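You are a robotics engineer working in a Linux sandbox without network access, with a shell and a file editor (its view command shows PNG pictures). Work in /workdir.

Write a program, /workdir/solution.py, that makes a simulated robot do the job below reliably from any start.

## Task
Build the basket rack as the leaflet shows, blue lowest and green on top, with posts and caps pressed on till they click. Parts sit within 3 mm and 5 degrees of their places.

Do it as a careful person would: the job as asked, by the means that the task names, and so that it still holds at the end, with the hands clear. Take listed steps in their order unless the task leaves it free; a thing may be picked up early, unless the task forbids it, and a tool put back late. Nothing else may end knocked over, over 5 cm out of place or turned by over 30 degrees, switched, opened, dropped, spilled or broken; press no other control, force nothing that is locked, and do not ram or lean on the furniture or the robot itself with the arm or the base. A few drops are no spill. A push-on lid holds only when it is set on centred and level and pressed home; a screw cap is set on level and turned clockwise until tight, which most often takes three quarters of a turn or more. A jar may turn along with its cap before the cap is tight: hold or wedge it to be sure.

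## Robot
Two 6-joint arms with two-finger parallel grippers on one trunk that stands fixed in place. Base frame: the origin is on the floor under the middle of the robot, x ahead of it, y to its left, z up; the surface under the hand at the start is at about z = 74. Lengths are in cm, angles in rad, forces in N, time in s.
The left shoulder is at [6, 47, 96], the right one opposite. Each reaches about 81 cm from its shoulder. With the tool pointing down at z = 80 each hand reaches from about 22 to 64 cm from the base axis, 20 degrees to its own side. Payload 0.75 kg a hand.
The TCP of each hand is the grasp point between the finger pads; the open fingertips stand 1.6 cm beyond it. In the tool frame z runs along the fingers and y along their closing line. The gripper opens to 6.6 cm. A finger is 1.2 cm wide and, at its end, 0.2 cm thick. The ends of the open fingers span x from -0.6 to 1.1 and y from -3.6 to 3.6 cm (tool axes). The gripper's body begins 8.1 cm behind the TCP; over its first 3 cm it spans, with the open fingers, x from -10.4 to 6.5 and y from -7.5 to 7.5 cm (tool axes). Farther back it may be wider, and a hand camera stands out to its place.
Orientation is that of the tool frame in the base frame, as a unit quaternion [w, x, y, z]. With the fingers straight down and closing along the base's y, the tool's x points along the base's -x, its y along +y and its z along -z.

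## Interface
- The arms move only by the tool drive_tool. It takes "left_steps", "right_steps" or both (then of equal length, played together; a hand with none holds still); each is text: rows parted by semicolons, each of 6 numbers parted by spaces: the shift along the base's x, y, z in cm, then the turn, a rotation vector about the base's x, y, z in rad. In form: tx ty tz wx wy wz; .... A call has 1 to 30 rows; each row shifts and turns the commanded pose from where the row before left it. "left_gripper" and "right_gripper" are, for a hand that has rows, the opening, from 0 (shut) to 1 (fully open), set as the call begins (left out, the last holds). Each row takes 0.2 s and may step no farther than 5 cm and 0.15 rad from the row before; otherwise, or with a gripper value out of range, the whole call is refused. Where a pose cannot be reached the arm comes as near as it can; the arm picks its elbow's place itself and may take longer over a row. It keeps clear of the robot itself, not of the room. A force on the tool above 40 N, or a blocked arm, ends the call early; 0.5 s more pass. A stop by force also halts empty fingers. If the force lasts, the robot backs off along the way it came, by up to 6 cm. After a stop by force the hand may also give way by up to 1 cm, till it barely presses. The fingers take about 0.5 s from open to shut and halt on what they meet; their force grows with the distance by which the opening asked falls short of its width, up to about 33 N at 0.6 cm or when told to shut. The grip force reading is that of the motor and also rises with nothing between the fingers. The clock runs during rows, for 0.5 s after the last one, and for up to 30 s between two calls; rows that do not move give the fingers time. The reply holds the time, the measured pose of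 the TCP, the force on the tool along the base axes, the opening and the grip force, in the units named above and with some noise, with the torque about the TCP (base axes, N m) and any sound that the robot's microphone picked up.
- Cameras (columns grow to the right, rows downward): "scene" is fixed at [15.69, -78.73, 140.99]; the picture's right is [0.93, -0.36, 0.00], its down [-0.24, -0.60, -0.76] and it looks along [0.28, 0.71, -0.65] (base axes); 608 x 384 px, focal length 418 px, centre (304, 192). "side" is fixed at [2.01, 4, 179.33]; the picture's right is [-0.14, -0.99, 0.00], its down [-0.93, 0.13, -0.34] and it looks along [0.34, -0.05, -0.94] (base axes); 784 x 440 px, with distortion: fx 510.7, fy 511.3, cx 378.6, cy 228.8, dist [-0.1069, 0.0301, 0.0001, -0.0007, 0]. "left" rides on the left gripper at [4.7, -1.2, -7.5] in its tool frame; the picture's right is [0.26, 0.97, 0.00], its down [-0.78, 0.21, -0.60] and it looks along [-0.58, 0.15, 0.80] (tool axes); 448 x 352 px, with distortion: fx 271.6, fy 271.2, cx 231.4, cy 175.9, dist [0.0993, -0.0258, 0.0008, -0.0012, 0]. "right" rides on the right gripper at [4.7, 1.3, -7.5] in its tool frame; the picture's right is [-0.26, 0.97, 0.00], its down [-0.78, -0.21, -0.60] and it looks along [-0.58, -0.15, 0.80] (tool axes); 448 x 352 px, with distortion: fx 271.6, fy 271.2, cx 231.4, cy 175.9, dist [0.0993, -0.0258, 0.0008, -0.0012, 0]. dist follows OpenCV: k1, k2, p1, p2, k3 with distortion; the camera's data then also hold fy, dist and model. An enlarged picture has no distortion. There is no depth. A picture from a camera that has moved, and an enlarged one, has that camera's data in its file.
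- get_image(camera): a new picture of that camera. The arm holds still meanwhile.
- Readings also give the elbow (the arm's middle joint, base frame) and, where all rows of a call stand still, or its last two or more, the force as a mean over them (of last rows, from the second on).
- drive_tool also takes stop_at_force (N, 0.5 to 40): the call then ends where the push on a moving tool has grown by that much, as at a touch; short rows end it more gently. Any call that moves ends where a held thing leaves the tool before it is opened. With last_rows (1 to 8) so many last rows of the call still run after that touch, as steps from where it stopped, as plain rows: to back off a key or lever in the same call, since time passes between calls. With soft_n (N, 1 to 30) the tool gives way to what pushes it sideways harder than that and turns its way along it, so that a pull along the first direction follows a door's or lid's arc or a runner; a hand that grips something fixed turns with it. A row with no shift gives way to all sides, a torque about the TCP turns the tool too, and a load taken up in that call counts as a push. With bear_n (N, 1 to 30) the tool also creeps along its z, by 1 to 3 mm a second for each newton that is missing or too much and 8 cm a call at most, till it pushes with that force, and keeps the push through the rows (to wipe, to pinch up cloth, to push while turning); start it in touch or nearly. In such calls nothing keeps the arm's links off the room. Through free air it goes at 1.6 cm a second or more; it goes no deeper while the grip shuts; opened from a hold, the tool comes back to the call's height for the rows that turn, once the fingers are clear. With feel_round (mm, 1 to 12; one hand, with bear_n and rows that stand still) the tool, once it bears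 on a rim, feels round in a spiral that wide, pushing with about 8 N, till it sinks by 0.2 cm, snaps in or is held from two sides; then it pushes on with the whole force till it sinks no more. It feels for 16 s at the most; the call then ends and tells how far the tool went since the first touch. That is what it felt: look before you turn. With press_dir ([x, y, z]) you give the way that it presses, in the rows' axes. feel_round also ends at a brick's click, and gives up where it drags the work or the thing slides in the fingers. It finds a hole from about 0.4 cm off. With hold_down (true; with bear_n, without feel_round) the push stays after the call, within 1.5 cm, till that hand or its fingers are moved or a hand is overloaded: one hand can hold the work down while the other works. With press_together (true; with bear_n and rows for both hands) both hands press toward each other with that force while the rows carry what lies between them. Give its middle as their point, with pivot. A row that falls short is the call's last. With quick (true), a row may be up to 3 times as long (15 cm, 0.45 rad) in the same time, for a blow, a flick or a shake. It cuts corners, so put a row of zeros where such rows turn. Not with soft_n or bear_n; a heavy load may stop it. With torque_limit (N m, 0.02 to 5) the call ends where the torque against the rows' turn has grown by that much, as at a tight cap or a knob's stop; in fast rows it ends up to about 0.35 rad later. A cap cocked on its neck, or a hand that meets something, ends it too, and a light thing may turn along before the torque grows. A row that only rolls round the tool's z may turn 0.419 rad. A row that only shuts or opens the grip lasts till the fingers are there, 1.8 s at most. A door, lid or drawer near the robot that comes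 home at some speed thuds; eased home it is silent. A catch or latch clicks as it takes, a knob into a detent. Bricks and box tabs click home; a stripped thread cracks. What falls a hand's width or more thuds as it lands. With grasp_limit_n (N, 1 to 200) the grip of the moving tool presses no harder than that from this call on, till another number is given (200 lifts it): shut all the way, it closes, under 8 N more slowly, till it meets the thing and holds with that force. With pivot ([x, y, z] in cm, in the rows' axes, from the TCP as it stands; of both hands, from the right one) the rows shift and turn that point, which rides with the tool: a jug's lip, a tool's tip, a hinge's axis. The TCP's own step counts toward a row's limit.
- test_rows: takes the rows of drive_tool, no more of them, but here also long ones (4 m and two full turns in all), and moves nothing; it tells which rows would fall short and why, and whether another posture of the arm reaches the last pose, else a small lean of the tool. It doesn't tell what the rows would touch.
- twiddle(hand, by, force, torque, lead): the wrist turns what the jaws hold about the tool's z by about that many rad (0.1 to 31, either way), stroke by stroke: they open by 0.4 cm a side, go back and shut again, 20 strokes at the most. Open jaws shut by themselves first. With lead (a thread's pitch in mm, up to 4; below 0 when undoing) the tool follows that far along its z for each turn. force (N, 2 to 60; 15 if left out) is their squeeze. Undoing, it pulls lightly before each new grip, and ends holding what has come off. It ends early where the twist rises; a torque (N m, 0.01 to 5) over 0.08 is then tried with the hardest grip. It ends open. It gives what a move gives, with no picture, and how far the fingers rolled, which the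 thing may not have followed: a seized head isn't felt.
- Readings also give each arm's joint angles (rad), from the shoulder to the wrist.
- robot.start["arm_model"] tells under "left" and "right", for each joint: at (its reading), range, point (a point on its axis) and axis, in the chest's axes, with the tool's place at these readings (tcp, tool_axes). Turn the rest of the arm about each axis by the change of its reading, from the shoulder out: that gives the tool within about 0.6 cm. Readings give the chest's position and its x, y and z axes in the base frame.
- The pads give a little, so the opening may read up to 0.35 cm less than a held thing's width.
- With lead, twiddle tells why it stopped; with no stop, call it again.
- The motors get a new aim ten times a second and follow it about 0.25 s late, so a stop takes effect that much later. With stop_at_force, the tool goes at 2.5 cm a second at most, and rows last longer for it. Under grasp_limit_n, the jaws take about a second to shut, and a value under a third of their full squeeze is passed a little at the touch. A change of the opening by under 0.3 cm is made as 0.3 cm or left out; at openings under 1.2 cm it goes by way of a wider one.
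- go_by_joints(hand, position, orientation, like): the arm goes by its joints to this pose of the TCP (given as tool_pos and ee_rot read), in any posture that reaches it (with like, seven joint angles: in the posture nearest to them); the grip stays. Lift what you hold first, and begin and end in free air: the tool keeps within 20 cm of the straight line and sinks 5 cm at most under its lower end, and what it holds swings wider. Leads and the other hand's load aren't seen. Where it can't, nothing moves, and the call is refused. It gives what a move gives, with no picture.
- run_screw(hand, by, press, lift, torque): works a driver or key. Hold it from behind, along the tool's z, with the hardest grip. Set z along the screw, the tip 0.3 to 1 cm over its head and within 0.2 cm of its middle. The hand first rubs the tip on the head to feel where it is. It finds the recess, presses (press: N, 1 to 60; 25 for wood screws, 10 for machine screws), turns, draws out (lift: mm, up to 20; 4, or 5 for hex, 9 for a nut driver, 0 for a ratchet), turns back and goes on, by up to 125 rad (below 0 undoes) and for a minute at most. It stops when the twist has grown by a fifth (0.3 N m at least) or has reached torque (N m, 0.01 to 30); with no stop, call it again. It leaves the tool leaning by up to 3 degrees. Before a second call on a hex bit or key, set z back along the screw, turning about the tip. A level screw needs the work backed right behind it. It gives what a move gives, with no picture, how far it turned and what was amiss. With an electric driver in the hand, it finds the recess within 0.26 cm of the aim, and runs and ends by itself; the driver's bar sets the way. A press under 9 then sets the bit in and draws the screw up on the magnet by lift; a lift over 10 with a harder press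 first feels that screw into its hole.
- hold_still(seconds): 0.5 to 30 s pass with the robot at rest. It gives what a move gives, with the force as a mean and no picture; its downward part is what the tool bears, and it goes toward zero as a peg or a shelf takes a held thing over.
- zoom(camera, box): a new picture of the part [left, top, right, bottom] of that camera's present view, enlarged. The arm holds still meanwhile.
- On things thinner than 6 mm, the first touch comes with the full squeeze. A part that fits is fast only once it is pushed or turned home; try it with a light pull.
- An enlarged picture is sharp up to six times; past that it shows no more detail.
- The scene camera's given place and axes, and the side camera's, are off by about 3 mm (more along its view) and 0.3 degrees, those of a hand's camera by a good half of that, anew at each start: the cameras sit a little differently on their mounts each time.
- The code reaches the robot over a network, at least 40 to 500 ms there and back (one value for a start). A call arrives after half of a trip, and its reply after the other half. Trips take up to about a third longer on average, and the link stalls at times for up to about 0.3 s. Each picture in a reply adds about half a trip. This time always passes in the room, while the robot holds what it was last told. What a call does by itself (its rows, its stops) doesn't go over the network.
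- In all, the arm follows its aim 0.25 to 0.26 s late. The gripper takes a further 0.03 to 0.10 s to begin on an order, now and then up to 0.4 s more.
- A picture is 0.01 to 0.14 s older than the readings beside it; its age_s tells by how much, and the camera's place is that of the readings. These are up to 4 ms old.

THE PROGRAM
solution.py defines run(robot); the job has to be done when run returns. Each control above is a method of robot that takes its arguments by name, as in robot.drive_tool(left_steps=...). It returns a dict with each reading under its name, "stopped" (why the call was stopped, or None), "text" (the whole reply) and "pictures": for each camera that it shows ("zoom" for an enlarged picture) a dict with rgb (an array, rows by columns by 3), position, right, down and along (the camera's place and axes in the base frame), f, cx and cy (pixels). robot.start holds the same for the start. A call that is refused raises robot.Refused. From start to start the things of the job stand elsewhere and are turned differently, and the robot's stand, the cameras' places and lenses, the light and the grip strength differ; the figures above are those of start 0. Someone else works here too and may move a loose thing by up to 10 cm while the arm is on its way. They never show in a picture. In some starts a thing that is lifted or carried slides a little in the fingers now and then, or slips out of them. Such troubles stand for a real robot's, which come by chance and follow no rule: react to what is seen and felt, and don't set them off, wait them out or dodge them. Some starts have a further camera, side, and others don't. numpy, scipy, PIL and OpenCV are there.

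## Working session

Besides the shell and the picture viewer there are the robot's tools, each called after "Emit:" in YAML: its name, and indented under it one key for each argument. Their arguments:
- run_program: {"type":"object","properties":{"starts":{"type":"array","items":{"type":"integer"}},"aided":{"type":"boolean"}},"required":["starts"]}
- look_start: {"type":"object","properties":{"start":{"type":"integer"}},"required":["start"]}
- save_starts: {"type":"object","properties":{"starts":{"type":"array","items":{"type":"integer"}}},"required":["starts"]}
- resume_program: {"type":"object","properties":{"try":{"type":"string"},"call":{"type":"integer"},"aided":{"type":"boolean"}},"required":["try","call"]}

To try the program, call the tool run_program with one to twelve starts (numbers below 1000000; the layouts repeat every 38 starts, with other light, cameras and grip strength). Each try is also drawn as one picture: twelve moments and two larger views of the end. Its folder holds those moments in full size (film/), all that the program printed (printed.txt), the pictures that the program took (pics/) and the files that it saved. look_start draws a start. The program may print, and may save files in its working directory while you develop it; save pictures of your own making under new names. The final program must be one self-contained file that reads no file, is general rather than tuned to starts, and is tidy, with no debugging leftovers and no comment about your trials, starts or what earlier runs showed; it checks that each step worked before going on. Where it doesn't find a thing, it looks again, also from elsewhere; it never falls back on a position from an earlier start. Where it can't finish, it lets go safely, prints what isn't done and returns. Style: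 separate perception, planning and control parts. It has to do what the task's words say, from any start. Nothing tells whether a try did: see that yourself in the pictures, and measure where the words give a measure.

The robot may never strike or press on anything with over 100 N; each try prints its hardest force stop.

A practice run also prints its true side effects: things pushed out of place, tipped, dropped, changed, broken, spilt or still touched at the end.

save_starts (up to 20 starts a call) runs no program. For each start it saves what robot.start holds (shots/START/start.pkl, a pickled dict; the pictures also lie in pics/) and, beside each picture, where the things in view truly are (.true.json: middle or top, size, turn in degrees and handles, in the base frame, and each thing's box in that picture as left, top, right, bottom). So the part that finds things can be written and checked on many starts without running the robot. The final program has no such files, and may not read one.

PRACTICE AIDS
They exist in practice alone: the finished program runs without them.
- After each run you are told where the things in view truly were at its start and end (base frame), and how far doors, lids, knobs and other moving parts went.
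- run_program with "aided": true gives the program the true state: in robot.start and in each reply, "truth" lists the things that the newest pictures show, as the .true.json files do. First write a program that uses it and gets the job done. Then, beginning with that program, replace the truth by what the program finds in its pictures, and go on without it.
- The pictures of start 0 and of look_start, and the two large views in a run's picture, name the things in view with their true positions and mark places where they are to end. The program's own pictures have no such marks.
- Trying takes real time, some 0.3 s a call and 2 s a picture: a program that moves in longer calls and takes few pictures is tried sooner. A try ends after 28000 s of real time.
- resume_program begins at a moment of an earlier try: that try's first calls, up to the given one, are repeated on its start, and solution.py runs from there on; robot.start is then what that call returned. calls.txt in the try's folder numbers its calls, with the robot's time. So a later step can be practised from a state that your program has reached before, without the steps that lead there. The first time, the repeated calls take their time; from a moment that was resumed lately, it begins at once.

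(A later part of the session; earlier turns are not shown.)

```bash
cd /workdir && cat src/d1_detect.py src/d4_track.py src/c1_parts.py
```

```text
# =============================================================================
# Perception: finding parts
# =============================================================================

def lying_freely(body, spread=1.5):
    """A placement that lets a resting body slide and turn on its support."""
    return Placement.near(body.pose, (spread, spread, 0, 0, 0, 0.2 * spread), frame(body.middle))


def look_alikes(body):
    """Bodies in the same spot that a rough look could take for this one, itself first."""
    lying = body.pose[2, 2] < 0.7
    turns = [(body.middle, k * QUARTER) for k in ((0, 1, 2, 3) if body.kind == "cup" else (0, 2) if lying else (0,))]
    if lying and body.kind == "post":
        turns.append((apply(body.pose, POST_LENGTH / 2 * UP), math.pi))
    return [Body(body.kind, body.colour, frame(pivot) @ turn_z(turn) @ frame(-pivot) @ body.pose)
            for pivot, turn in turns]


def agreement(sightings):
    """Between -1 and 1: how closely the pictures bear out all the expected edges."""
    total = weight = 0.0
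    for s in sightings:
        weights = np.where(s.outline, 1.0, 0.4)
        total += weights @ (2 * s.found * np.exp(-0.5 * (s.errors() / 1.3) ** 2) - 1)
        weight += weights.sum()
    return total / (weight + 5)


def consensus(views, body, scene):
    """The mean support for a body of the views that should show it; none from one view alone."""
    shares = [support([s], body)[0] for s in observe(views, [body], scene, 2) if s.outline.sum() >= 8]
    return np.mean(shares) if len(shares) > 1 else 0.0


def best_fitting(candidates, views, scene, reaches=(6, 3, 2)):
    """Fits each resting candidate to the views; gives the best one with its sightings."""
    fits = []
    for body in candidates:
        body.placement = lying_freely(body)
        sightings = adjust(views, [body], scene, reaches)
        fits.append((agreement(sightings) if sightings else -1, body, sightings))
    return max(fits, key=lambda fit: fit[0])[1:]


class Finder:
    """Searches a view for patches of the parts' colours that no known body accounts for."""

    def __init__(self, view, scene):
        self.view, self.scene = view.frozen(), []
        self.masks = {colour: mask.astype(np.uint8) for colour, mask in colour_masks(view).items()}
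        # What a pixel without the colour says against a part being there.
        self.against = np.where(view.rgb.max(-1) < 0.55 * table_level(view)[0], 0.2, 1).astype(np.float32)
        for body in scene:
            self.explain(body)

    def outline(self, shape, pose):
        pixels, _ = self.view.project(apply(pose, shape.vertices))
        return cv2.convexHull(np.clip(pixels, -1e4, 1e4).astype(np.float32))[:, 0]

    def explain(self, body):
        self.scene.append(body)
        if self.view.may_show(body):
            polygon = np.round(self.outline(body.shape, body.pose)).astype(np.int32)
            cv2.fillConvexPoly(self.masks[body.colour], polygon, 0)
            cv2.polylines(self.masks[body.colour], [polygon], True, 0, 4)
            cv2.fillConvexPoly(self.against, polygon, 0.4)

    def patches(self, colour, level):
        """The pixels of each patch that is about as large as some of the parts, largest first."""
        count, labels, stats, centres = cv2.connectedComponentsWithStats(self.masks[colour])
        least, most = {"white": (1.2, 70), "yellow": (5, 150)}.get(colour, (60, 600))
        for k in 1 + np.argsort(-stats[1:, cv2.CC_STAT_AREA])[:30]:
            spot = self.view.on_level(centres[k], level + 1)
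            area = stats[k, cv2.CC_STAT_AREA] * (self.view.project(spot)[1] / self.view.focal) ** 2
            if inside_work_area(spot) and least < area < most and stats[k, cv2.CC_STAT_AREA] > 25:
                yield np.argwhere(labels == k)[:, ::-1]

    def match(self, patch, colour, kind, rest, period, level):
        """The pose in which a resting part's outline best covers a patch, and two scores for it."""
        view, shape = self.view, SHAPES[kind]
        height = level + apply(rest, shape.middle)[2]
        spot = view.on_level(patch.mean(0), height)
        radius = 1.35 * shape.radius * view.focal / view.project(spot)[1]
        scale = min(1.0, 22 / radius)
        low = patch.min(0) - 1.3 * radius
        size = np.ceil((np.ptp(patch, axis=0) + 2.6 * radius) * scale).astype(int) + 3
        against = self.against * (0.5 if colour == "white" else 1)     # in shade, white is as grey as the table
        votes = cv2.warpAffine(np.where(self.masks[colour] > 0, np.float32(1), -against),
                               np.column_stack([scale * np.eye(2), -scale * low]),
                               tuple(size.tolist()), borderValue=-0.1)
        half, best = math.ceil(radius * scale), (-np.inf, 0, None)
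        for yaw in np.linspace(0, period, max(1, round(period / 0.2)), False):
            turned = turn_z(yaw) @ rest
            polygon = self.outline(shape, shifted(turned, (*spot[:2], level))) - patch.mean(0)
            stencil = np.zeros((2 * half + 1, 2 * half + 1), np.float32)
            cv2.fillConvexPoly(stencil, np.round(16 * (0.96 * scale * polygon + half)).astype(np.int32),
                               1, shift=4)
            _, score, _, corner = cv2.minMaxLoc(cv2.matchTemplate(votes, stencil, cv2.TM_CCORR))
            if score / scale ** 2 > best[0]:
                place = view.on_level(low + np.add(corner, half) / scale, height)
                best = score / scale ** 2, score / stencil.sum(), shifted(turned, (*place[:2], level))
        return best

    def identify(self, patch, colour, kinds, level, any_rest):
        """The part that a patch shows, or None."""
        matches = [(*self.match(patch, colour, kind, rest, period, level), kind)
                   for kind in kinds for rest, period in RESTS[kind][:None if any_rest else 1]]
        top = max(match[0] for match in matches)
        candidates = [body for score, share, pose, kind in matches if share > 0.3 and score > 0.7 * top
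                      for body in look_alikes(Body(kind, colour, pose))]
        if candidates:
            reaches = (14, 7, 3, 2) if kinds == ["basket"] else (6, 3, 2)
            body, sightings = best_fitting(candidates, [self.view], self.scene, reaches)
            share, count = support(sightings, body)
            in_view = self.view.contains(self.outline(body.shape, body.pose)).mean()
            if share > 0.62 and count >= 8 and in_view > (0.5 if body.kind == "basket" else 0.9):
                return body
        return None

    def find(self, wanted, level=TABLE, any_rest=False):
        """New bodies of the wanted kinds and colours that rest on the level."""
        found = []
        for colour in dict.fromkeys(colour for _, colour in wanted):
            kinds = [kind for kind, other in wanted if other == colour]
            tried, searching = set(), True
            while searching:
                searching = False
                for patch in list(self.patches(colour, level)):
                    key = len(patch), *patch[0]
                    if key in tried or self.masks[colour][patch[:, 1], patch[:, 0]].mean() < 0.9:
                        continue
                    tried.add(key)
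                    body = self.identify(patch, colour, kinds, level, any_rest)
                    if body and not any(overlap(body, other) for other in self.scene):
                        self.explain(body)
                        found.append(body)
                        searching = True
        return found


def overlap(body, other):
    """Whether two bodies would lie well inside each other."""
    if norm(body.middle - other.middle) > body.shape.radius + other.shape.radius:
        return False
    for one, two in ((body, other), (other, body)):
        core = one.shape.middle + np.vstack([share * (one.shape.vertices - one.shape.middle)
                                             for share in (0.2, 0.6)])
        if (two.shape.distance(apply(inverse(two.pose) @ one.pose, core)) < -0.1).mean() > 0.03:
            return True
    return body.kind == other.kind and norm(body.middle - other.middle) < 1.5


# =============================================================================
# Perception: keeping track of the parts
# =============================================================================

DOUBTFUL, BORNE_OUT = 0.4, 0.55     # shares of a body's outline that the pictures show
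HEAD_START = 0.12                   # by so much another fit has to beat the expected one


class Rack:
    """The parts built so far, each with its seat in the blue basket's frame."""

    def __init__(self, pose):
        self.pose, self.seats = pose, {}

    def add(self, body, seat):
        self.seats[body] = seat
        self.move(self.pose)

    def move(self, pose):
        self.pose = pose
        for body, seat in self.seats.items():
            body.set_pose(pose @ seat)

    def vacant(self, seats):
        return [seat for seat in seats if not any(np.allclose(seat, taken) for taken in self.seats.values())]

    def farthest(self, seats):
        return max(seats, key=lambda seat: (self.pose @ seat)[0, 3])

    def stage(self):
        """The number of the first of the leaflet's steps that isn't done."""
        return next((k for k, step in enumerate(STEPS) if self.vacant(step[2])), len(STEPS))

    def top_tier(self):
        """The highest basket and what stands or hangs on it."""
        bodies = list(self.seats)
        return bodies[max((k for k, body in enumerate(bodies) if body.kind == "basket"), default=0):]

    def loosen(self):
        """Lets the whole rack be fitted anew; gives its placement."""
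        level = frame((*self.pose[:2, 3], TABLE)) @ turn_z(heading(self.pose[:3, 0]))
        placement = Placement.near(level, (0.5, 0.5, 0.08, 0, 0, 0.05))
        for body, seat in self.seats.items():
            body.placement = placement.then(Placement.fixed(seat))
        return placement


def slackened(views, firm=None):
    """The views, each but that of the firm camera free to be off by a little."""
    views = [view.frozen() for view in views]
    for view in views:
        if view.name != firm:
            view.placement = Placement.near(view.pose, [0.1] * 3 + [0.001] * 3)
    return views


def fit_with_rack(views, body, placements, rack, scene, firm=None):
    """Fits a part and the top of the rack together, from the best of some placements of the part.

    Gives the support for each of the two.
    """
    rack_pose, tier, fits = rack.pose, rack.top_tier(), []
    for body.placement in placements:
        rack.move(rack_pose)
        placement = rack.loosen()
        sightings = adjust(slackened(views, firm), [body, *tier], scene, (12, 6, 3, 2))
        fits.append((agreement([s for s in sightings if s.body is body]) - HEAD_START * bool(fits), body.pose,
                     placement.pose(), support(sightings, body)[0], support(sightings, tier[0])[0]))
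        if fits[-1][3] > 0.8:
            break
    _, pose, fitted, part_share, rack_share = max(fits, key=lambda fit: fit[0])
    body.set_pose(pose)
    rack.move(fitted if rack_share > DOUBTFUL else rack_pose)
    return part_share, rack_share


def held_placements(body, tool):
    """Ways in which a part may sit between the fingers: as it is thought to, then slid or swivelled."""
    pads = tool @ frame(FINGER_END - 0.8 * UP)
    spread = (0.25, 0.1, 0.25, 0.012, 0.02 if body.kind == "cap" else 0.06, 0.012)
    slips = [frame(0.7 * way) for way in (0 * UP, UP, X_AXIS, -X_AXIS, -UP)]
    if body.kind != "cap":
        slips += [turn_y(swivel) for swivel in (0.2, -0.2, 0.45, -0.45)]
    return [Placement.near(pads @ slip @ inverse(pads) @ body.pose, spread, pads) for slip in slips]


def refit_resting(views, body, scene, firm=None):
    """Fits a resting body anew, either way round, if the views bear it out; gives its support."""
    before, fits = body.pose, []
    for alike in look_alikes(body):
        body.placement = lying_freely(alike, 0.5)
        sightings = adjust(slackened(views, firm), [body], scene, (12, 6, 3, 2))
        fits.append((agreement(sightings) - HEAD_START * bool(fits), body.pose, *support(sightings, body)))
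    _, pose, share, count = max(fits, key=lambda fit: fit[0])
    body.set_pose(pose if share > BORNE_OUT else before)
    return share, count


def vanished(views, bodies, scene):
    """The bodies whose edges the views should show and don't."""
    found = collections.defaultdict(list)
    for sighting in observe(views, bodies, scene, 3):
        found[sighting.body].extend(sighting.found[sighting.outline])
    return [body for body, edges in found.items() if len(edges) >= 10 and np.mean(edges) < 0.33]


def find_rack(views, rack, loose):
    """Fits the rack anew, also where it has been moved some way; tells whether it shows."""
    tier, before = rack.top_tier(), rack.pose
    basket = tier[0]

    def guesses():
        yield before
        for view in views:
            level = TABLE + rack.seats[basket][2, 3]
            for body in Finder(view, loose).find([(basket.kind, basket.colour)], level):
                yield body.pose @ turn_z(math.pi * (body.pose[:3, 0] @ before[:3, 0] < 0))

    for guess in guesses():
        rack.move(guess)
        placement = rack.loosen()
        if support(adjust(slackened(views), tier, [*loose, *rack.seats], (14, 7, 3, 2)), basket)[0] > BORNE_OUT:
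            rack.move(placement.pose())
            return True
    rack.move(before)
    return False


def find_strays(views, scene, phantoms):
    """Parts that the scene lacks, found in the views in any rest, on the table or in a basket."""
    found = []
    floors = [body.pose[2, 3] + FLOOR for body in scene if body.kind == "basket" and body.pose[2, 3] > TABLE + 1]
    for view, level in itertools.product(views, (TABLE, *floors)):
        for body in Finder(view, scene + found).find(missing_from(scene + found), level, any_rest=True):
            known = scene + found
            rise = floor_under(body, known) - level
            if (abs(rise) < 1 and (body.kind, body.colour) in missing_from(known)
                    and sum(overlap(body, phantom) for phantom in phantoms) < 2):
                body.set_pose(shifted(body.pose, rise * UP))
                body, _ = best_fitting(look_alikes(body), views, known, (10, 5, 2))
                if refit_resting(views, body, known)[0] > BORNE_OUT:
                    found.append(body)
    return found


def floor_under(body, scene):
    """The height of the table, or of the floor of the basket that a body is in."""
    return max([TABLE] + [other.pose[2, 3] + FLOOR for other in scene if other.kind == "basket" and (
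        np.abs(apply(inverse(other.pose), body.middle) - 4 * UP) < (9.4, 6.4, 4)).all()])


TABLE = 74.0
WORK_AREA = np.array([[17.0, -68.0], [80.0, 62.0]])
CORNERS = np.array([(9.4, 6.4), (9.4, -6.4), (-9.4, -6.4), (-9.4, 6.4)])
BASKET_HEIGHT = 4.5
FLOOR = 0.4
POST_LENGTH = 7.0
POST_RADIUS = 1.05
PEG_LENGTH = 1.2


def inside_work_area(points):
    return np.all((points[..., :2] > WORK_AREA[0]) & (points[..., :2] < WORK_AREA[1]), axis=-1)


def pegged_column(x, y, height, radius):
    return [(x, y, 0, height, radius, radius), (x, y, height, height + 1.03, 0.6, 0.6),
            (x, y, height + 1.03, height + PEG_LENGTH, 0.6, 0.44)]


def basket_shape():
    """Origin under the middle, x along the long walls."""
    blocks, cones = [block((-9.5, 9.5), (-6.5, 6.5), (0.02, FLOOR))], []
    for s in (-1, 1):
        blocks.append(block((s * 9.27, s * 9.55), (-6.4, 6.4), (0, 4.45)))
        blocks.append(block((-9.4, 9.4), (s * 6.27, s * 6.55), (0, 4.45)))
    for (x, y), (sx, sy) in zip(CORNERS, np.sign(CORNERS)):
        blocks.append(block((sx * 0.2, sx * 0.5), (sy * 5.76, y), (0.1, 3.8)))
        cones += pegged_column(x, y, BASKET_HEIGHT, 1.1)
    return Shape(blocks, cones)


def cup_shape():
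    """Origin under the middle, the hook toward +y."""
    blocks = [block((-2.55, 2.55), ys, (0, 4.95)) for ys in ((-2.53, -2.28), (1.58, 1.83))]
    blocks += [block((s * 2.53, s * 2.78), (-2.28, 1.58), (0, 4.95)) for s in (-1, 1)]
    blocks += [block((-2.6, 2.6), (-2.35, 1.65), (0.02, 0.25)),
               block((-2, 2), (1.7, 2.58), (4.7, 4.96)), block((-2, 2), (2.29, 2.58), (3.25, 4.7))]
    return Shape(blocks, [(x, y, 0, 4.95, 0.3, 0.3) for x in (-2.47, 2.47) for y in (-2.22, 1.52)])


SHAPES = {
    "basket": basket_shape(),
    "cup": cup_shape(),
    "post": Shape(cones=pegged_column(0, 0, POST_LENGTH, POST_RADIUS)),
    "cap": Shape(cones=[(0, 0, 0, 1.65, 1.05, 1.05)], domes=[(0, 0, 1.65, 2.43, 1.05)]),
    "divider": Shape([block((-6.15, 6.15), (-0.15, 0.15), (0, 3.97)),
                      block((-4.9, 4.9), (-0.8, 0.8), (0, 0.22))]),
}


KIT = {("basket", "blue"): 1, ("basket", "pink"): 1, ("basket", "green"): 1, ("cup", "yellow"): 2,
       ("divider", "yellow"): 1, ("post", "white"): 8, ("cap", "white"): 4}


def resting(kind, turn):
    """Pose of a part so turned that it rests on z = 0 with its middle over the origin."""
    shape, pose = SHAPES[kind], frame(axes=rotation(turn))
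    return shifted(pose, -np.r_[apply(pose, shape.middle)[:2], apply(pose, shape.vertices)[:, 2].min()])


QUARTER = math.pi / 2
# The ways a part can rest, the usual one first, each with the yaw after which it looks the same.
RESTS = {kind: [(resting(kind, turn), period * math.pi) for turn, period in ways] for kind, ways in {
    "basket": [((0, 0, 0), 1)],
    "post": [((0, QUARTER, 0), 2), ((0, 0, 0), 0)],
    "cap": [((0, 0, 0), 0), ((0, QUARTER, 0), 2), ((0, math.pi, 0), 0)],
    "divider": [((0, 0, 0), 1), ((QUARTER + 0.17, 0, 0), 2)],
    "cup": [((0, 0, 0), 2), ((QUARTER, 0, 0), 2), ((0.22 - QUARTER, 0, 0), 2), ((0, QUARTER, 0), 2),
            ((0, -QUARTER, 0), 2), ((0, math.pi, 0), 2)],
}.items()}


def finger_shape(opening, margin=0.0):
    """Both fingers in the tool frame, grown by a margin."""
    gap, m = opening / 2, margin
    return Shape([taper(((-0.25 - m, 0.75 + m), (s * (gap - m), s * (gap + 0.2 + m)), 1.6 + m),
                        ((-2.8 - m, 2.5 + m), (s * (gap + 0.7 - m), s * (gap + 3.3 + m)), -5.2))
                  for s in (-1, 1)])


HAND = Shape([block((-2.2, 3.2), (-7.6, 7.6), (-10.3, -7.3)), block((3.2, 6.7), (-2.9, 2.9), (-10.0, -6.7)),
              block((-4.0, 1.8), (-2.4, 2.4), (-13.5, -10.3)), block((-11.7, -2.2), (-2.4, 2.4), (-14.0, -8.6))],
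             [(0, 0, -23.0, -13.5, 3.5, 3.5)])
ARM_LINK = Shape(cones=[(0, 0, -3.0, 33.0, 4.2, 4.2)])
PEDESTAL = Shape(cones=[(0, 0, -14.0, -4.0, 10.5, 10.5), (0, 0, -4.0, 4.0, 7.0, 7.0)])


def arm_solids(model, q):
    """Shapes and poses of an arm's parts, without the fingers."""
    base, links = model.base(), model.links(q)
    return [(HAND, base @ links[6]), (ARM_LINK, base @ links[2]),
            (ARM_LINK, base @ links[1] @ turn_y(0.1)), (PEDESTAL, base @ links[0])]


TIER = BASKET_HEIGHT + POST_LENGTH


def corner_seats(height):
    return [frame((x, y, height)) for x, y in CORNERS]


# The leaflet's steps: kind, colour and seats in the blue basket's frame.
STEPS = [
    ("basket", "blue", [np.eye(4)]),
    ("post", "white", corner_seats(BASKET_HEIGHT)),
    ("basket", "pink", [frame((0, 0, TIER))]),
    ("post", "white", corner_seats(TIER + BASKET_HEIGHT)),
    ("basket", "green", [frame((0, 0, 2 * TIER))]),
    ("cap", "white", corner_seats(2 * TIER + BASKET_HEIGHT)),
    ("divider", "yellow", [frame((0, 0, 2 * TIER + FLOOR)) @ turn_z(QUARTER)]),
    ("cup", "yellow", [frame((s * 11.43, 0, 2 * TIER - 0.28)) @ turn_z(s * QUARTER) for s in (-1, 1)]),
]
```

```bash
cd /workdir && cat src/e0_room.py src/e1_grasp.py
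```

```text
# =============================================================================
# Planning: free space and paths
# =============================================================================

PLATFORM = Shape([block((-30.0, 17.8), (-61.0, 61.0), (60.0, 83.5))])
FOREARM_BODY = Shape(cones=[(0, 0, 0.0, 25.0, 3.0, 3.0)])
PARKED = np.array([0.0, -0.6, 1.6, 0.0, 1.8, 0.0])
LEAST_WRIST_BEND = 0.22
JOINT_MARGINS = np.array([0.1, 0.02, 0.06, 0.08, 0.06, 0.08])


def probes_of(shape, spacing, pad):
    """Points on a shape's edges and round sides, each with the room it needs."""
    points = [shape.creases(spacing)[0], shape.blocks.reshape(-1, 3)]
    for x, y, z0, z1, r0, _ in shape.cones:
        points += [(x, y, z) + r0 * np.array([turn_z(a)[:3, 0] for a in np.arange(8) * math.pi / 4])
                   for z in np.arange(z0 + spacing, z1, spacing)]
    points = np.vstack(points)
    return np.column_stack([points, np.full(len(points), pad)])


def moved_probes(pose, probes):
    return np.column_stack([apply(pose, probes[:, :3]), probes[:, 3]])


@functools.lru_cache(None)
def hand_probes(opening):
    fingers = probes_of(finger_shape(opening), 0.7, 0.0)
    fingers[:, 3] = np.interp(fingers[:, 2], (-5, 1.6), (0.4, 0.1))
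    return np.vstack([fingers, probes_of(HAND, 2.0, 0.5)])


@functools.lru_cache(None)
def part_probes(kind):
    if kind != "basket":
        return probes_of(SHAPES[kind], 1.0, 0.0)
    floor = itertools.product(np.linspace(-7, 7, 7), np.linspace(-4.2, 4.2, 5), [0], [0])
    return np.vstack([probes_of(SHAPES[kind], 2.0, 0.0), *floor])


class Region:
    """The convex stretch of table under the parts and before the arms; other things may stand beyond it."""

    def __init__(self, bodies):
        points = np.vstack([apply(body.pose, body.shape.vertices)[:, :2] for body in bodies])
        points = np.vstack([points, *itertools.product((points[:, 0].min() + 6, 55), (-50, 50))])
        self.corners = cv2.convexHull(points.astype(np.float32))[:, 0].astype(float)
        self.normals = unit(np.roll(self.corners, -1, axis=0) - self.corners)[:, ::-1] * (1, -1)
        self.offsets = (self.normals * self.corners).sum(1)

    def depth(self, points):
        """How far inside the region the points lie."""
        return (self.offsets - points[..., :2] @ self.normals.T).min(-1)

    def room_ahead(self, points):
        """How far points are from where the leaflet or the carton may stand."""
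        far = self.normals[:, 0] > 0.3
        room = (self.offsets[far] + 2.5 - points[:, :2] @ self.normals[far].T).min(1)
        return np.maximum(room, 57 - points[:, 0]) + 0.25 * (points[:, 2] - TABLE)


class Room:
    """The space in which one arm can move among solids, given as shapes with poses."""

    def __init__(self, model, solids, region=None):
        self.model, self.region = model, region
        self.solids = [(shape, inverse(pose)) for shape, pose in solids]
        self.centres = np.array([apply(pose, shape.middle) for shape, pose in solids])
        self.radii = np.array([shape.radius for shape, _ in solids])
        self.base = model.base()
        self.to_chain = inverse(self.base)

    def posture(self, pose):
        """True joint angles that put the tool at a pose, or None."""
        q = self.model.joints(self.to_chain @ pose)
        if q is None or q[4] < LEAST_WRIST_BEND or q[2] < 0.45 or (q > JOINT_HIGH).any():
            return None
        read = q - self.model.errors.value[:6]
        return q if (np.minimum(read - JOINT_LOW, JOINT_HIGH - read) > JOINT_MARGINS).all() else None

    def straight(self, start, end, step=2.5):
        """Postures along the straight way between two tool poses, or None."""
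        way = difference(end, start)
        count = math.ceil(max(norm(way[:3]) / step, norm(way[3:]) / 0.2, 1))
        path = [self.posture(nudged(start, way * k / count)) for k in range(count + 1)]
        if any(q is None for q in path) or np.abs(np.diff(path, axis=0)).max() > 0.5:
            return None
        return path

    def gap(self, probes, enough=2.0):
        """The least room that placed probes have, as far as it is less than enough."""
        points, pads = probes[:, :3], probes[:, 3]
        gaps = [enough]
        reach = np.sqrt(((points[:, None] - self.centres) ** 2).sum(-1)) - self.radii - pads[:, None]
        for k in np.flatnonzero(reach.min(0) < enough):
            (shape, to_local), close = self.solids[k], reach[:, k] < enough
            gaps.append((shape.distance(apply(to_local, points[close])) - pads[close]).min())
        return min(gaps)

    def clearance(self, q, opening, load=None, enough=2.0, floor=TABLE):
        """The least room round the arm in a posture; a load is given as probes in the tool frame."""
        links = [self.base @ link for link in self.model.links(q)]
        hand = hand_probes(round(opening, 1))
        hand = hand if load is None else np.vstack([hand, load])
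        ahead = hand[:, 2] > -14.5
        hand = moved_probes(links[6], hand)
        spine = np.linspace(links[2][:3, 3], links[3][:3, 3], 9)
        probes = np.vstack([hand, np.column_stack([spine, np.full(9, 4.8)])])
        points, pads = probes[:, :3], probes[:, 3]
        room = np.minimum(np.minimum(points[:, 2] - floor, 68 - np.abs(points[:, 1])),
                          PLATFORM.distance(points))
        if self.region:
            room = np.minimum(room, self.region.room_ahead(points))
        own = [(shape.distance(apply(inverse(pose), hand[ahead, :3])) - hand[ahead, 3]).min() + spare
               for shape, pose, spare in ((FOREARM_BODY, links[2], 0), (PEDESTAL, links[0], 0))]
        if min(own) < 0:
            return min(own)
        return min((room - pads).min(), self.gap(probes, enough))

    def passable(self, start, end, opening, load, wanted, margins):
        """Whether the joints can run straight between two postures that have the given room."""
        sweep = np.abs(end - start) @ (65, 65, 50, 22, 28, 13 if load is None else 16)
        done = 0.0
        while done < sweep:
            need = min(wanted, margins[0] + wanted * done / 15, margins[1] + wanted * (sweep - done) / 15)
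            room = self.clearance(start + (end - start) * done / sweep, opening, load, 7.0)
            if room < need:
                return False
            done += max(1.5, 1.5 * room)
        return True

    def stopovers(self, q):
        """Postures higher up and farther back than one."""
        tool = self.base @ self.model.tool(q)
        back = unit((self.model.shoulder - tool[:3, 3]) * (1, 1, 0))
        postures = [self.posture(shifted(tool, rise * UP + retreat * back))
                    for rise, retreat in ((7, 0), (15, 3), (8, 12), (26, 8), (32, 20))]
        postures += [self.posture(shifted(tool, -9 * tool[:3, 2])), q - (0, 0.3, 0, 0, 0, 0),
                     q - (0, 0.65, 0, 0, 0, 0), np.r_[q[0], PARKED[1:3], q[3:]],
                     np.r_[q[0], PARKED[1:5], q[5]]]
        return [posture for posture in postures if posture is not None]

    def route(self, start, end, opening, load=None, thorough=True):
        """A way between two postures, or None; if need be a narrower one through scattered stopovers."""
        nodes = [start, end, *self.stopovers(start), *self.stopovers(end), PARKED]
        way = self.quickest(nodes, opening, load, 1.2)
        if way or not thorough:
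            return way
        scatter = np.random.default_rng(0).normal(size=(30, 6)) * (4, 4, 5, 0.25, 0.25, 0.5) + np.r_[12 * UP, 0, 0, 0]
        more = [self.posture(nudged(self.model.true_tool(q), step)) for q in (start, end) for step in scatter]
        return self.quickest(nodes + [q for q in more if q is not None], opening, load, 0.6)

    def quickest(self, nodes, opening, load, wanted):
        """The quickest way from the first posture to the second by way of the others, or None."""
        spans = np.abs(np.array(nodes)[:, None] - nodes) * (1.6, 1.6, 1.3, 1, 1, 1)
        costs = norm(spans, axis=-1) + 0.15

        @functools.lru_cache(None)
        def margin(k):
            room = self.clearance(nodes[k], opening, load)
            return room - 0.15 if k < 2 else wanted if room > wanted else None

        queue, reached = [(costs[0, 1], 0.0, (0,))], set()
        while queue:
            _, cost, way = heapq.heappop(queue)
            here = way[-1]
            if here in reached or margin(here) is None or len(way) > 1 and not self.passable(
                    nodes[way[-2]], nodes[here], opening, load, wanted, (margin(way[-2]), margin(here))):
                continue
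            if here == 1:
                return [nodes[k] for k in way[1:]]
            reached.add(here)
            for k in set(range(len(nodes))) - reached:
                heapq.heappush(queue, (cost + costs[here, k] + (k != 1) * costs[k, 1],
                                       cost + costs[here, k], (*way, k)))
        return None


def parking_posture(model, eyes):
    """A raised posture in which an arm hides little of the work from cameras at the given places."""
    spots = np.array([*itertools.product((28, 42, 56), np.arange(-45, 46, 15), [TABLE]),
                      *itertools.product((28, 36, 44), (-12, 0, 12), (80, 92, 104))], float)

    def cost(q):
        solids = [*arm_solids(model, q), (finger_shape(FULL_OPENING), model.tool(q))]
        hidden = [np.any([shape.cast(apply(inverse(pose), eye), (spots - eye) @ pose[:3, :3])[0] < 1
                          for shape, pose in solids], 0) for eye in eyes]
        return np.sum(hidden) + norm(q - PARKED)
    return min((np.array([waist, lean, elbow, 0, bend, 0]) * model.signs for waist in (0, -0.35, -0.7)
                for lean, elbow, bend in ((-0.6, 1.6, 1.8), (-0.6, 2.3, 1.2), (-0.9, 2.2, 1.5))), key=cost)


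# =============================================================================
# Planning: grasps and places
# =============================================================================

# The pose is the tool's in the part's frame. With a skew, the shutting fingers turn or tip the part by so much.
Grasp = collections.namedtuple("Grasp", "pose width cost skew tips", defaults=[0.0, False])
Transfer = collections.namedtuple("Transfer", "cost side grasp pick place")
FINGER_END = np.array([0.25, 0.0, 1.6])
STANDOFF = 6.0
SITE_MARGIN = 1.5


def grasp_pose(end, closing, along):
    """The tool pose with the middle of the fingers' ends at a point."""
    return frame(end, np.column_stack([np.cross(closing, along), closing, along])) @ frame(-FINGER_END)


def round_grasps(height, slant, beyond, cost):
    """Across a post or cap, slanted from its axis, the fingers ending so far beyond that axis.

    The grasp with the camera underneath costs more, since it shows less of the seat.
    """
    along = np.array([math.sin(slant), 0, -math.cos(slant)])
    return [Grasp(grasp_pose(height * UP + beyond * along, sign * Y_AXIS, along), 2.1, cost + extra)
            for sign, extra in ((-1, 0), (1, 0.6 + 1.2 * slant))]


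def wall_grasps(rim, normal, inward, lean, depth, cost, width=0.3):
    """Across a wall, reaching over a point of its rim and leaning along it."""
    along = rotation(lean * normal) @ inward
    end = rim + depth * inward + 0.6 * depth * (along / math.cos(lean) - inward)
    return [Grasp(grasp_pose(end, sign * normal, along), width, cost + 0.8 * lean ** 2) for sign in (-1, 1)]


@functools.lru_cache(None)
def grasps_of(kind):
    grasps, leans = [], np.radians([0, -15, 15, -30, 30, -42, 42, -54, 54])
    if kind == "post":
        for slant in np.radians([38, 50, 62, 76, 90, 110, 126, 140]):
            for (height, cost), (below, extra) in itertools.product(
                    ((4.6, 0), (5.6, 0.4), (3.4, 0.5), (1.8, 2.0)), ((0.78, 0), (0.42, 2.0))):
                beyond = (below - 0.5 * abs(math.cos(slant))) / math.sin(slant)
                grasps += round_grasps(height, slant, beyond, cost + extra + 1.2 * abs(slant - 0.87)
                                       + 3 * max(slant - QUARTER, 0))
        grasps += round_grasps(6.0, 0.0, 1.0, 0.8) + round_grasps(5.6, 0.35, 1.0, 0.5)
    elif kind == "cap":
        for slant in np.radians([0, 14, 28, 38, 45, 52, 70, 90]):
            grasps += round_grasps(1.1, slant, 0.62, 0.5 * slant)
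    elif kind == "basket":
        rims = [(np.array([s * 9.41, 0, 4.45]), X_AXIS, 0.2) for s in (-1, 1)]
        rims += [(np.array([x, s * 6.41, 4.45]), Y_AXIS, 0) for s in (-1, 1) for x in (-4.4, 4.4)]
        for (rim, normal, cost), lean in itertools.product(rims, leans):
            grasps += wall_grasps(rim, normal, -UP, lean, 3.0 * math.cos(lean), cost)
    elif kind == "divider":
        for (x, cost), lean in itertools.product(((0, 0), (-2.5, 0.8), (2.5, 0.8), (-4.8, 5), (4.8, 5)), leans):
            grasps += wall_grasps(np.array([x, 0, 3.97]), Y_AXIS, -UP, lean, 2.6 * math.cos(lean), cost)
    else:
        rims = [(np.array([0, -2.4, 4.95]), Y_AXIS, 0)]
        rims += [(np.array([s * 2.66, -0.35, 4.95]), X_AXIS, 0.2) for s in (-1, 1)]
        for (rim, normal, cost), lean in itertools.product(rims, leans[:7]):
            grasps += wall_grasps(rim, normal, -UP, lean, 2.1 * math.cos(lean) ** 2, cost, 0.25)
        for lean in np.radians(np.arange(-60, 91, 15)):
            along = rotation(lean * X_AXIS) @ -UP
            grasps += [Grasp(grasp_pose((0, -0.35, 3.1) + 0.7 * along, sign * X_AXIS, along), 5.55,
                             0.3 + 0.2 * abs(lean)) for sign in (-1, 1)]
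    return [grasp for grasp in grasps if fits_part(kind, grasp.pose, grasp.width + 0.7)]


@functools.lru_cache(None)
def far_grasps_of(kind):
    """Grasps for a part that lies across the arm's way at the end of its reach.

    They are skewed, or take a post by its peg, under which the fingers have room to lean.
    """
    grasps = [grasp._replace(skew=skew, cost=grasp.cost + 3 + 4 * abs(skew))
              for grasp in grasps_of(kind) if kind != "cap" and 0.4 < abs(grasp.pose[2, 2]) < 0.8
              for skew in (-0.3, 0.3, -0.55, 0.55, -0.8, 0.8)]
    if kind == "divider":
        grasps += [grasp._replace(skew=skew, tips=True) for skew in (-0.7, -0.45, 0.45, 0.7)
                   for grasp in wall_grasps(3.97 * UP, Y_AXIS, -UP, 0, 1.8, 6 + 2 * abs(skew))]
    if kind == "post":
        grasps += [Grasp(turn_z(sign * lean) @ grasp.pose, 1.2, 6 + 6 * lean) for sign in (-1, 1)
                   for lean, beyond in ((0.2, 0.4), (0.3, 0.32), (0.37, 0.26))
                   for grasp in round_grasps(7.92, QUARTER, beyond, 0)]
    return grasps


def fits_part(kind, tool, opening):
    """Whether the open hand, placed in a part's frame, stays clear of that part."""
    probes = moved_probes(tool, hand_probes(round(opening, 1)))
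    return (SHAPES[kind].distance(probes[:, :3]) - probes[:, 3]).min() > 0.05


def equivalents(kind, pose):
    """The poses in which a part looks the same as in this one."""
    if kind in ("post", "cap"):
        down = -pose[2, :3]
        if abs(down[2]) < 0.7:
            return [pose @ turn_z(heading(down) + spin) for spin in (0, -0.16, 0.16, -0.33, 0.33)]
        return [pose @ turn_z(spin) for spin in np.arange(24) * math.pi / 12]
    return [pose] if kind == "cup" else [pose, pose @ turn_z(math.pi)]


def discomfort(q):
    """How poorly a posture suits fine work: a straight wrist or elbow, or joints near their ends."""
    excess = np.array([0.6 - q[4], q[4] - 1.8, 1.2 - q[2], abs(q[3]) - 2.0, abs(q[5]) - 2.4])
    return np.maximum(excess, 0) @ (3, 2, 2, 2, 3) + 0.12 * abs(q[3]) + 0.08 * abs(q[5])


class Stance:
    """The hand at a part in one pose, with the opening and the way by which it comes and goes."""

    def __init__(self, room, subject, kind, part_pose, grasp):
        self.room, self.subject, self.kind, self.grasp = room, subject, kind, grasp
        self.part_pose, self.tool = part_pose, part_pose @ grasp.pose
        if grasp.skew:
            pivot, axis = frame(apply(self.tool, FINGER_END - UP)), self.tool[:3, 0] if grasp.tips else UP
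            self.tool = pivot @ frame(axes=rotation(grasp.skew * axis)) @ inverse(pivot) @ self.tool
        self.q = room.posture(self.tool) if self.tool[2, 2] < 0.1 else None
        self.cost = np.inf if self.q is None else discomfort(self.q)
        self.examined = False
        self.opening = self.way = self.lift = None

    def examine(self):
        """Adds what the surroundings cost."""
        if not self.examined:
            self.examined = True
            self.cost += self.choose_opening()
            if self.cost < np.inf:
                self.cost += self.choose_ways()

    def choose_opening(self):
        best = np.inf
        for spare, cost in ((0.7, 1.2), (1.2, 0.35), (1.8, 0)):
            opening = min(self.grasp.width + spare + 5 * abs(self.grasp.skew), FULL_OPENING)
            probes = moved_probes(self.tool, hand_probes(round(opening, 1)))
            if (probes[:, 2] - probes[:, 3]).min() < TABLE:
                break
            room = self.room.clearance(self.q, opening, enough=0.7, floor=0)
            if room < 0:
                break
            cost += 2 * (0.7 - room)
            if cost < best and fits_part(self.kind, inverse(self.part_pose) @ self.tool, opening):
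                best, self.opening = cost, opening
        return best

    def is_free(self, offset, opening, load=None):
        path = self.room.straight(self.tool, shifted(self.tool, offset), 2.0)
        return path is not None and all(
            self.room.clearance(q, opening, enough=0.7, floor=0) > min(0.2 * k, 0.5)
            and (load is None or self.room.gap(moved_probes(self.room.model.true_tool(q), load), 0) > -0.1)
            for k, q in enumerate(path[1:]))

    def choose_ways(self):
        closing, back = self.tool[:3, 1], -self.tool[:3, 2]
        up = unit(UP - closing * closing[2])
        inward = unit((self.room.model.shoulder - self.tool[:3, 3]) * (1, 1, 0))
        load = moved_probes(inverse(self.grasp.pose), part_probes(self.kind))
        ways = (STANDOFF * way for way in (unit(up + back), back, up))
        self.way = next((way for way in ways if self.is_free(way, self.opening)), None)
        if self.way is None:
            return np.inf
        lifts = (7 * UP, 6 * UP + 2 * inward)
        self.lift = next((lift for lift in lifts if self.is_free(lift, self.grasp.width, load)), None)
        return np.inf if self.lift is None else float(self.lift is not lifts[0])


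def cheapest(stances, limit):
    """The stance that costs least, if less than the limit; examines no more than needed."""
    while stances:
        stance = min(stances, key=lambda item: item.cost)
        if stance.cost >= limit:
            break
        if stance.examined:
            return stance
        stance.examine()
    return None


def plan_transfer(rooms, bodies, goals, limit, grasps=None):
    """The best way to take one of some like bodies to one of some poses, or None.

    rooms(side, body) gives an arm's room without that body.
    """
    kind, options, best = bodies[0].kind, [], None
    for side in SIDES:
        sources = [(room, body, pose) for body in bodies for room in [rooms(side, body)]
                   for pose in equivalents(kind, body.pose)]
        room = rooms(side, bodies[0] if len(bodies) == 1 else None)
        targets = [(room, k, pose) for k, goal in enumerate(goals) for pose in equivalents(kind, goal)]
        for grasp in grasps or grasps_of(kind):
            if grasp.cost >= limit:
                continue
            picks = [Stance(room, body, kind, pose, grasp) for room, body, pose in sources]
            options.append((grasp.cost + min(pick.cost for pick in picks), side, grasp, picks, targets))
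    for bound, side, grasp, picks, targets in sorted(options, key=lambda option: option[0]):
        if bound >= limit:
            break
        pick = cheapest(picks, limit - grasp.cost)
        place = pick and cheapest([Stance(room, k, kind, pose, grasp._replace(skew=0))
                                   for room, k, pose in targets], limit - grasp.cost - pick.cost)
        if place:
            limit = grasp.cost + pick.cost + place.cost
            best = Transfer(limit, side, grasp, pick, place)
    return best


def pick_cost(rooms, body, limit):
    """What it costs to pick up a body at best, up to a limit."""
    places = [(room, pose) for side in SIDES for room in [rooms(side, body)]
              for pose in equivalents(body.kind, body.pose)]
    for grasp in sorted(grasps_of(body.kind) + far_grasps_of(body.kind), key=lambda grasp: grasp.cost):
        if grasp.cost < limit:
            stances = [Stance(room, body, body.kind, pose, grasp) for room, pose in places]
            stance = cheapest(stances, limit - grasp.cost)
            limit = grasp.cost + stance.cost if stance else limit
    return limit


def footprint_gaps(pose, points):
    """How far points are from the footprint of a basket at a pose, seen from above."""
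    return norm(np.maximum(np.abs(apply(inverse(pose), points)[..., :2]) - (10.5, 7.5), 0), axis=-1)


def footprint_gap(pose, body):
    return footprint_gaps(pose, apply(body.pose, part_probes(body.kind)[:, :3])).min()


def choose_site(region, bodies):
    """A pose for the blue basket where both arms can build on it, with little to clear away."""
    def cost(site):
        x, y, turn = site
        pose = frame((x, y, TABLE)) @ turn_z(QUARTER + turn)
        gaps = np.array([footprint_gap(pose, body) for body in bodies])
        effort = np.array([12.0 if body.kind == "basket" else 1.0 for body in bodies])
        overhang = region.corners[:, 0].min() - apply(pose, SHAPES["basket"].corners)[:, 0].min()
        return (effort @ (gaps < SITE_MARGIN) + 0.25 * (gaps < 5).sum() + 3 * max(overhang, 0)
                + ((x - 36) / 4) ** 2 + (y / 3.5) ** 2 + (turn / 0.35) ** 2)
    x, y, turn = min(itertools.product(np.arange(30, 44, 1.5), np.arange(-6, 6.1, 1.5),
                                       np.linspace(-0.36, 0.36, 5)), key=cost)
    return frame((x, y, TABLE)) @ turn_z(QUARTER + turn)


def free_spots(region, site, body, others, shoulders):
    """For the handiest places on the table, some way apart, the poses in which a body fits there."""
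    cell = 0.5
    taken = np.ones((np.ptp(WORK_AREA, axis=0) / cell).astype(int), np.uint8)
    for other in others:
        corners = (apply(other.pose, other.shape.vertices)[:, :2] - WORK_AREA[0]) / cell
        cv2.fillConvexPoly(taken, cv2.convexHull(np.round(corners[:, ::-1]).astype(np.int32)), 0)
    distances = cell * cv2.distanceTransform(taken, cv2.DIST_L2, 5)
    spots = np.array(list(itertools.product(np.arange(24, 58, 1.5), np.arange(-58, 54, 1.5), [TABLE])))
    reach = np.min([norm(spots[:, :2] - shoulder[:2], axis=1) for shoulder in shoulders], 0)
    remote = (0.06 * np.abs(reach - 42) + 0.02 * norm(spots - body.middle, axis=1)
              + 0.15 * np.maximum(32 - spots[:, 0], 0))
    rest, period = RESTS[body.kind][0]
    turns = [turn_z(yaw) @ rest for yaw in np.linspace(0, period, max(1, round(period / 0.52)), False)]
    costs = []
    for turn in turns:
        outline = np.unique(np.round(apply(turn, part_probes(body.kind)[:, :3]) * (1, 1, 0)), axis=0)
        points = spots[:, None] + outline
        cells = np.clip(np.round((points[..., :2] - WORK_AREA[0]) / cell).astype(int),
                        0, np.array(taken.shape) - 1)
        room = distances[cells[..., 0], cells[..., 1]].min(1)
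        aloof = footprint_gaps(site, points).min(1)
        fits = (room > 1.4) & (aloof > 3) & (region.depth(points).min(1) > 0)
        costs.append(np.where(fits, remote + 0.5 * np.maximum(4 - room, 0) + 0.2 * np.maximum(11 - aloof, 0),
                              np.inf))
    costs = np.array(costs)
    while costs.min() < np.inf:
        k = costs.min(0).argmin()
        yield [frame(spots[k]) @ turn for turn, cost in zip(turns, costs[:, k]) if cost < costs.min() + 1]
        costs[:, norm(spots - spots[k], axis=1) < 7] = np.inf


def vantage(room, start, target, distance, steepness):
    """A route to a posture from which the hand's camera sees a point about so steeply, or None."""
    to_tool = frame(axes=rotation((-0.25, 0, 0))) @ inverse(room.model.mount)
    options = []
    for azimuth, elevation in itertools.product(np.arange(12) * math.pi / 6, (0.35, 0.7, 1.05, 1.35)):
        sight = frame(target) @ turn_z(azimuth) @ turn_y(QUARTER + elevation) @ frame((0, 0, -distance))
        postures = [room.posture(sight @ turn_z(roll) @ to_tool) for roll in np.arange(8) * math.pi / 4]
        postures = [q for q in postures if q is not None]
        if postures:
            line = np.column_stack([np.linspace(sight[:3, 3], target, 12)[:8], np.zeros(8)])
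            value = 0.5 * room.gap(line, 5.0) - 2 * abs(math.sin(elevation) - steepness)
            options += [(0.35 * norm(q - start) + 0.3 * discomfort(q) - value, q) for q in postures]
    free = (q for _, q in sorted(options, key=lambda option: option[0])
            if room.clearance(q, FULL_OPENING, enough=4.0) > 3.5)
    routes = (room.route(start, q, FULL_OPENING, thorough=False) for q in itertools.islice(free, 4))
    return next(filter(None, routes), None)
```

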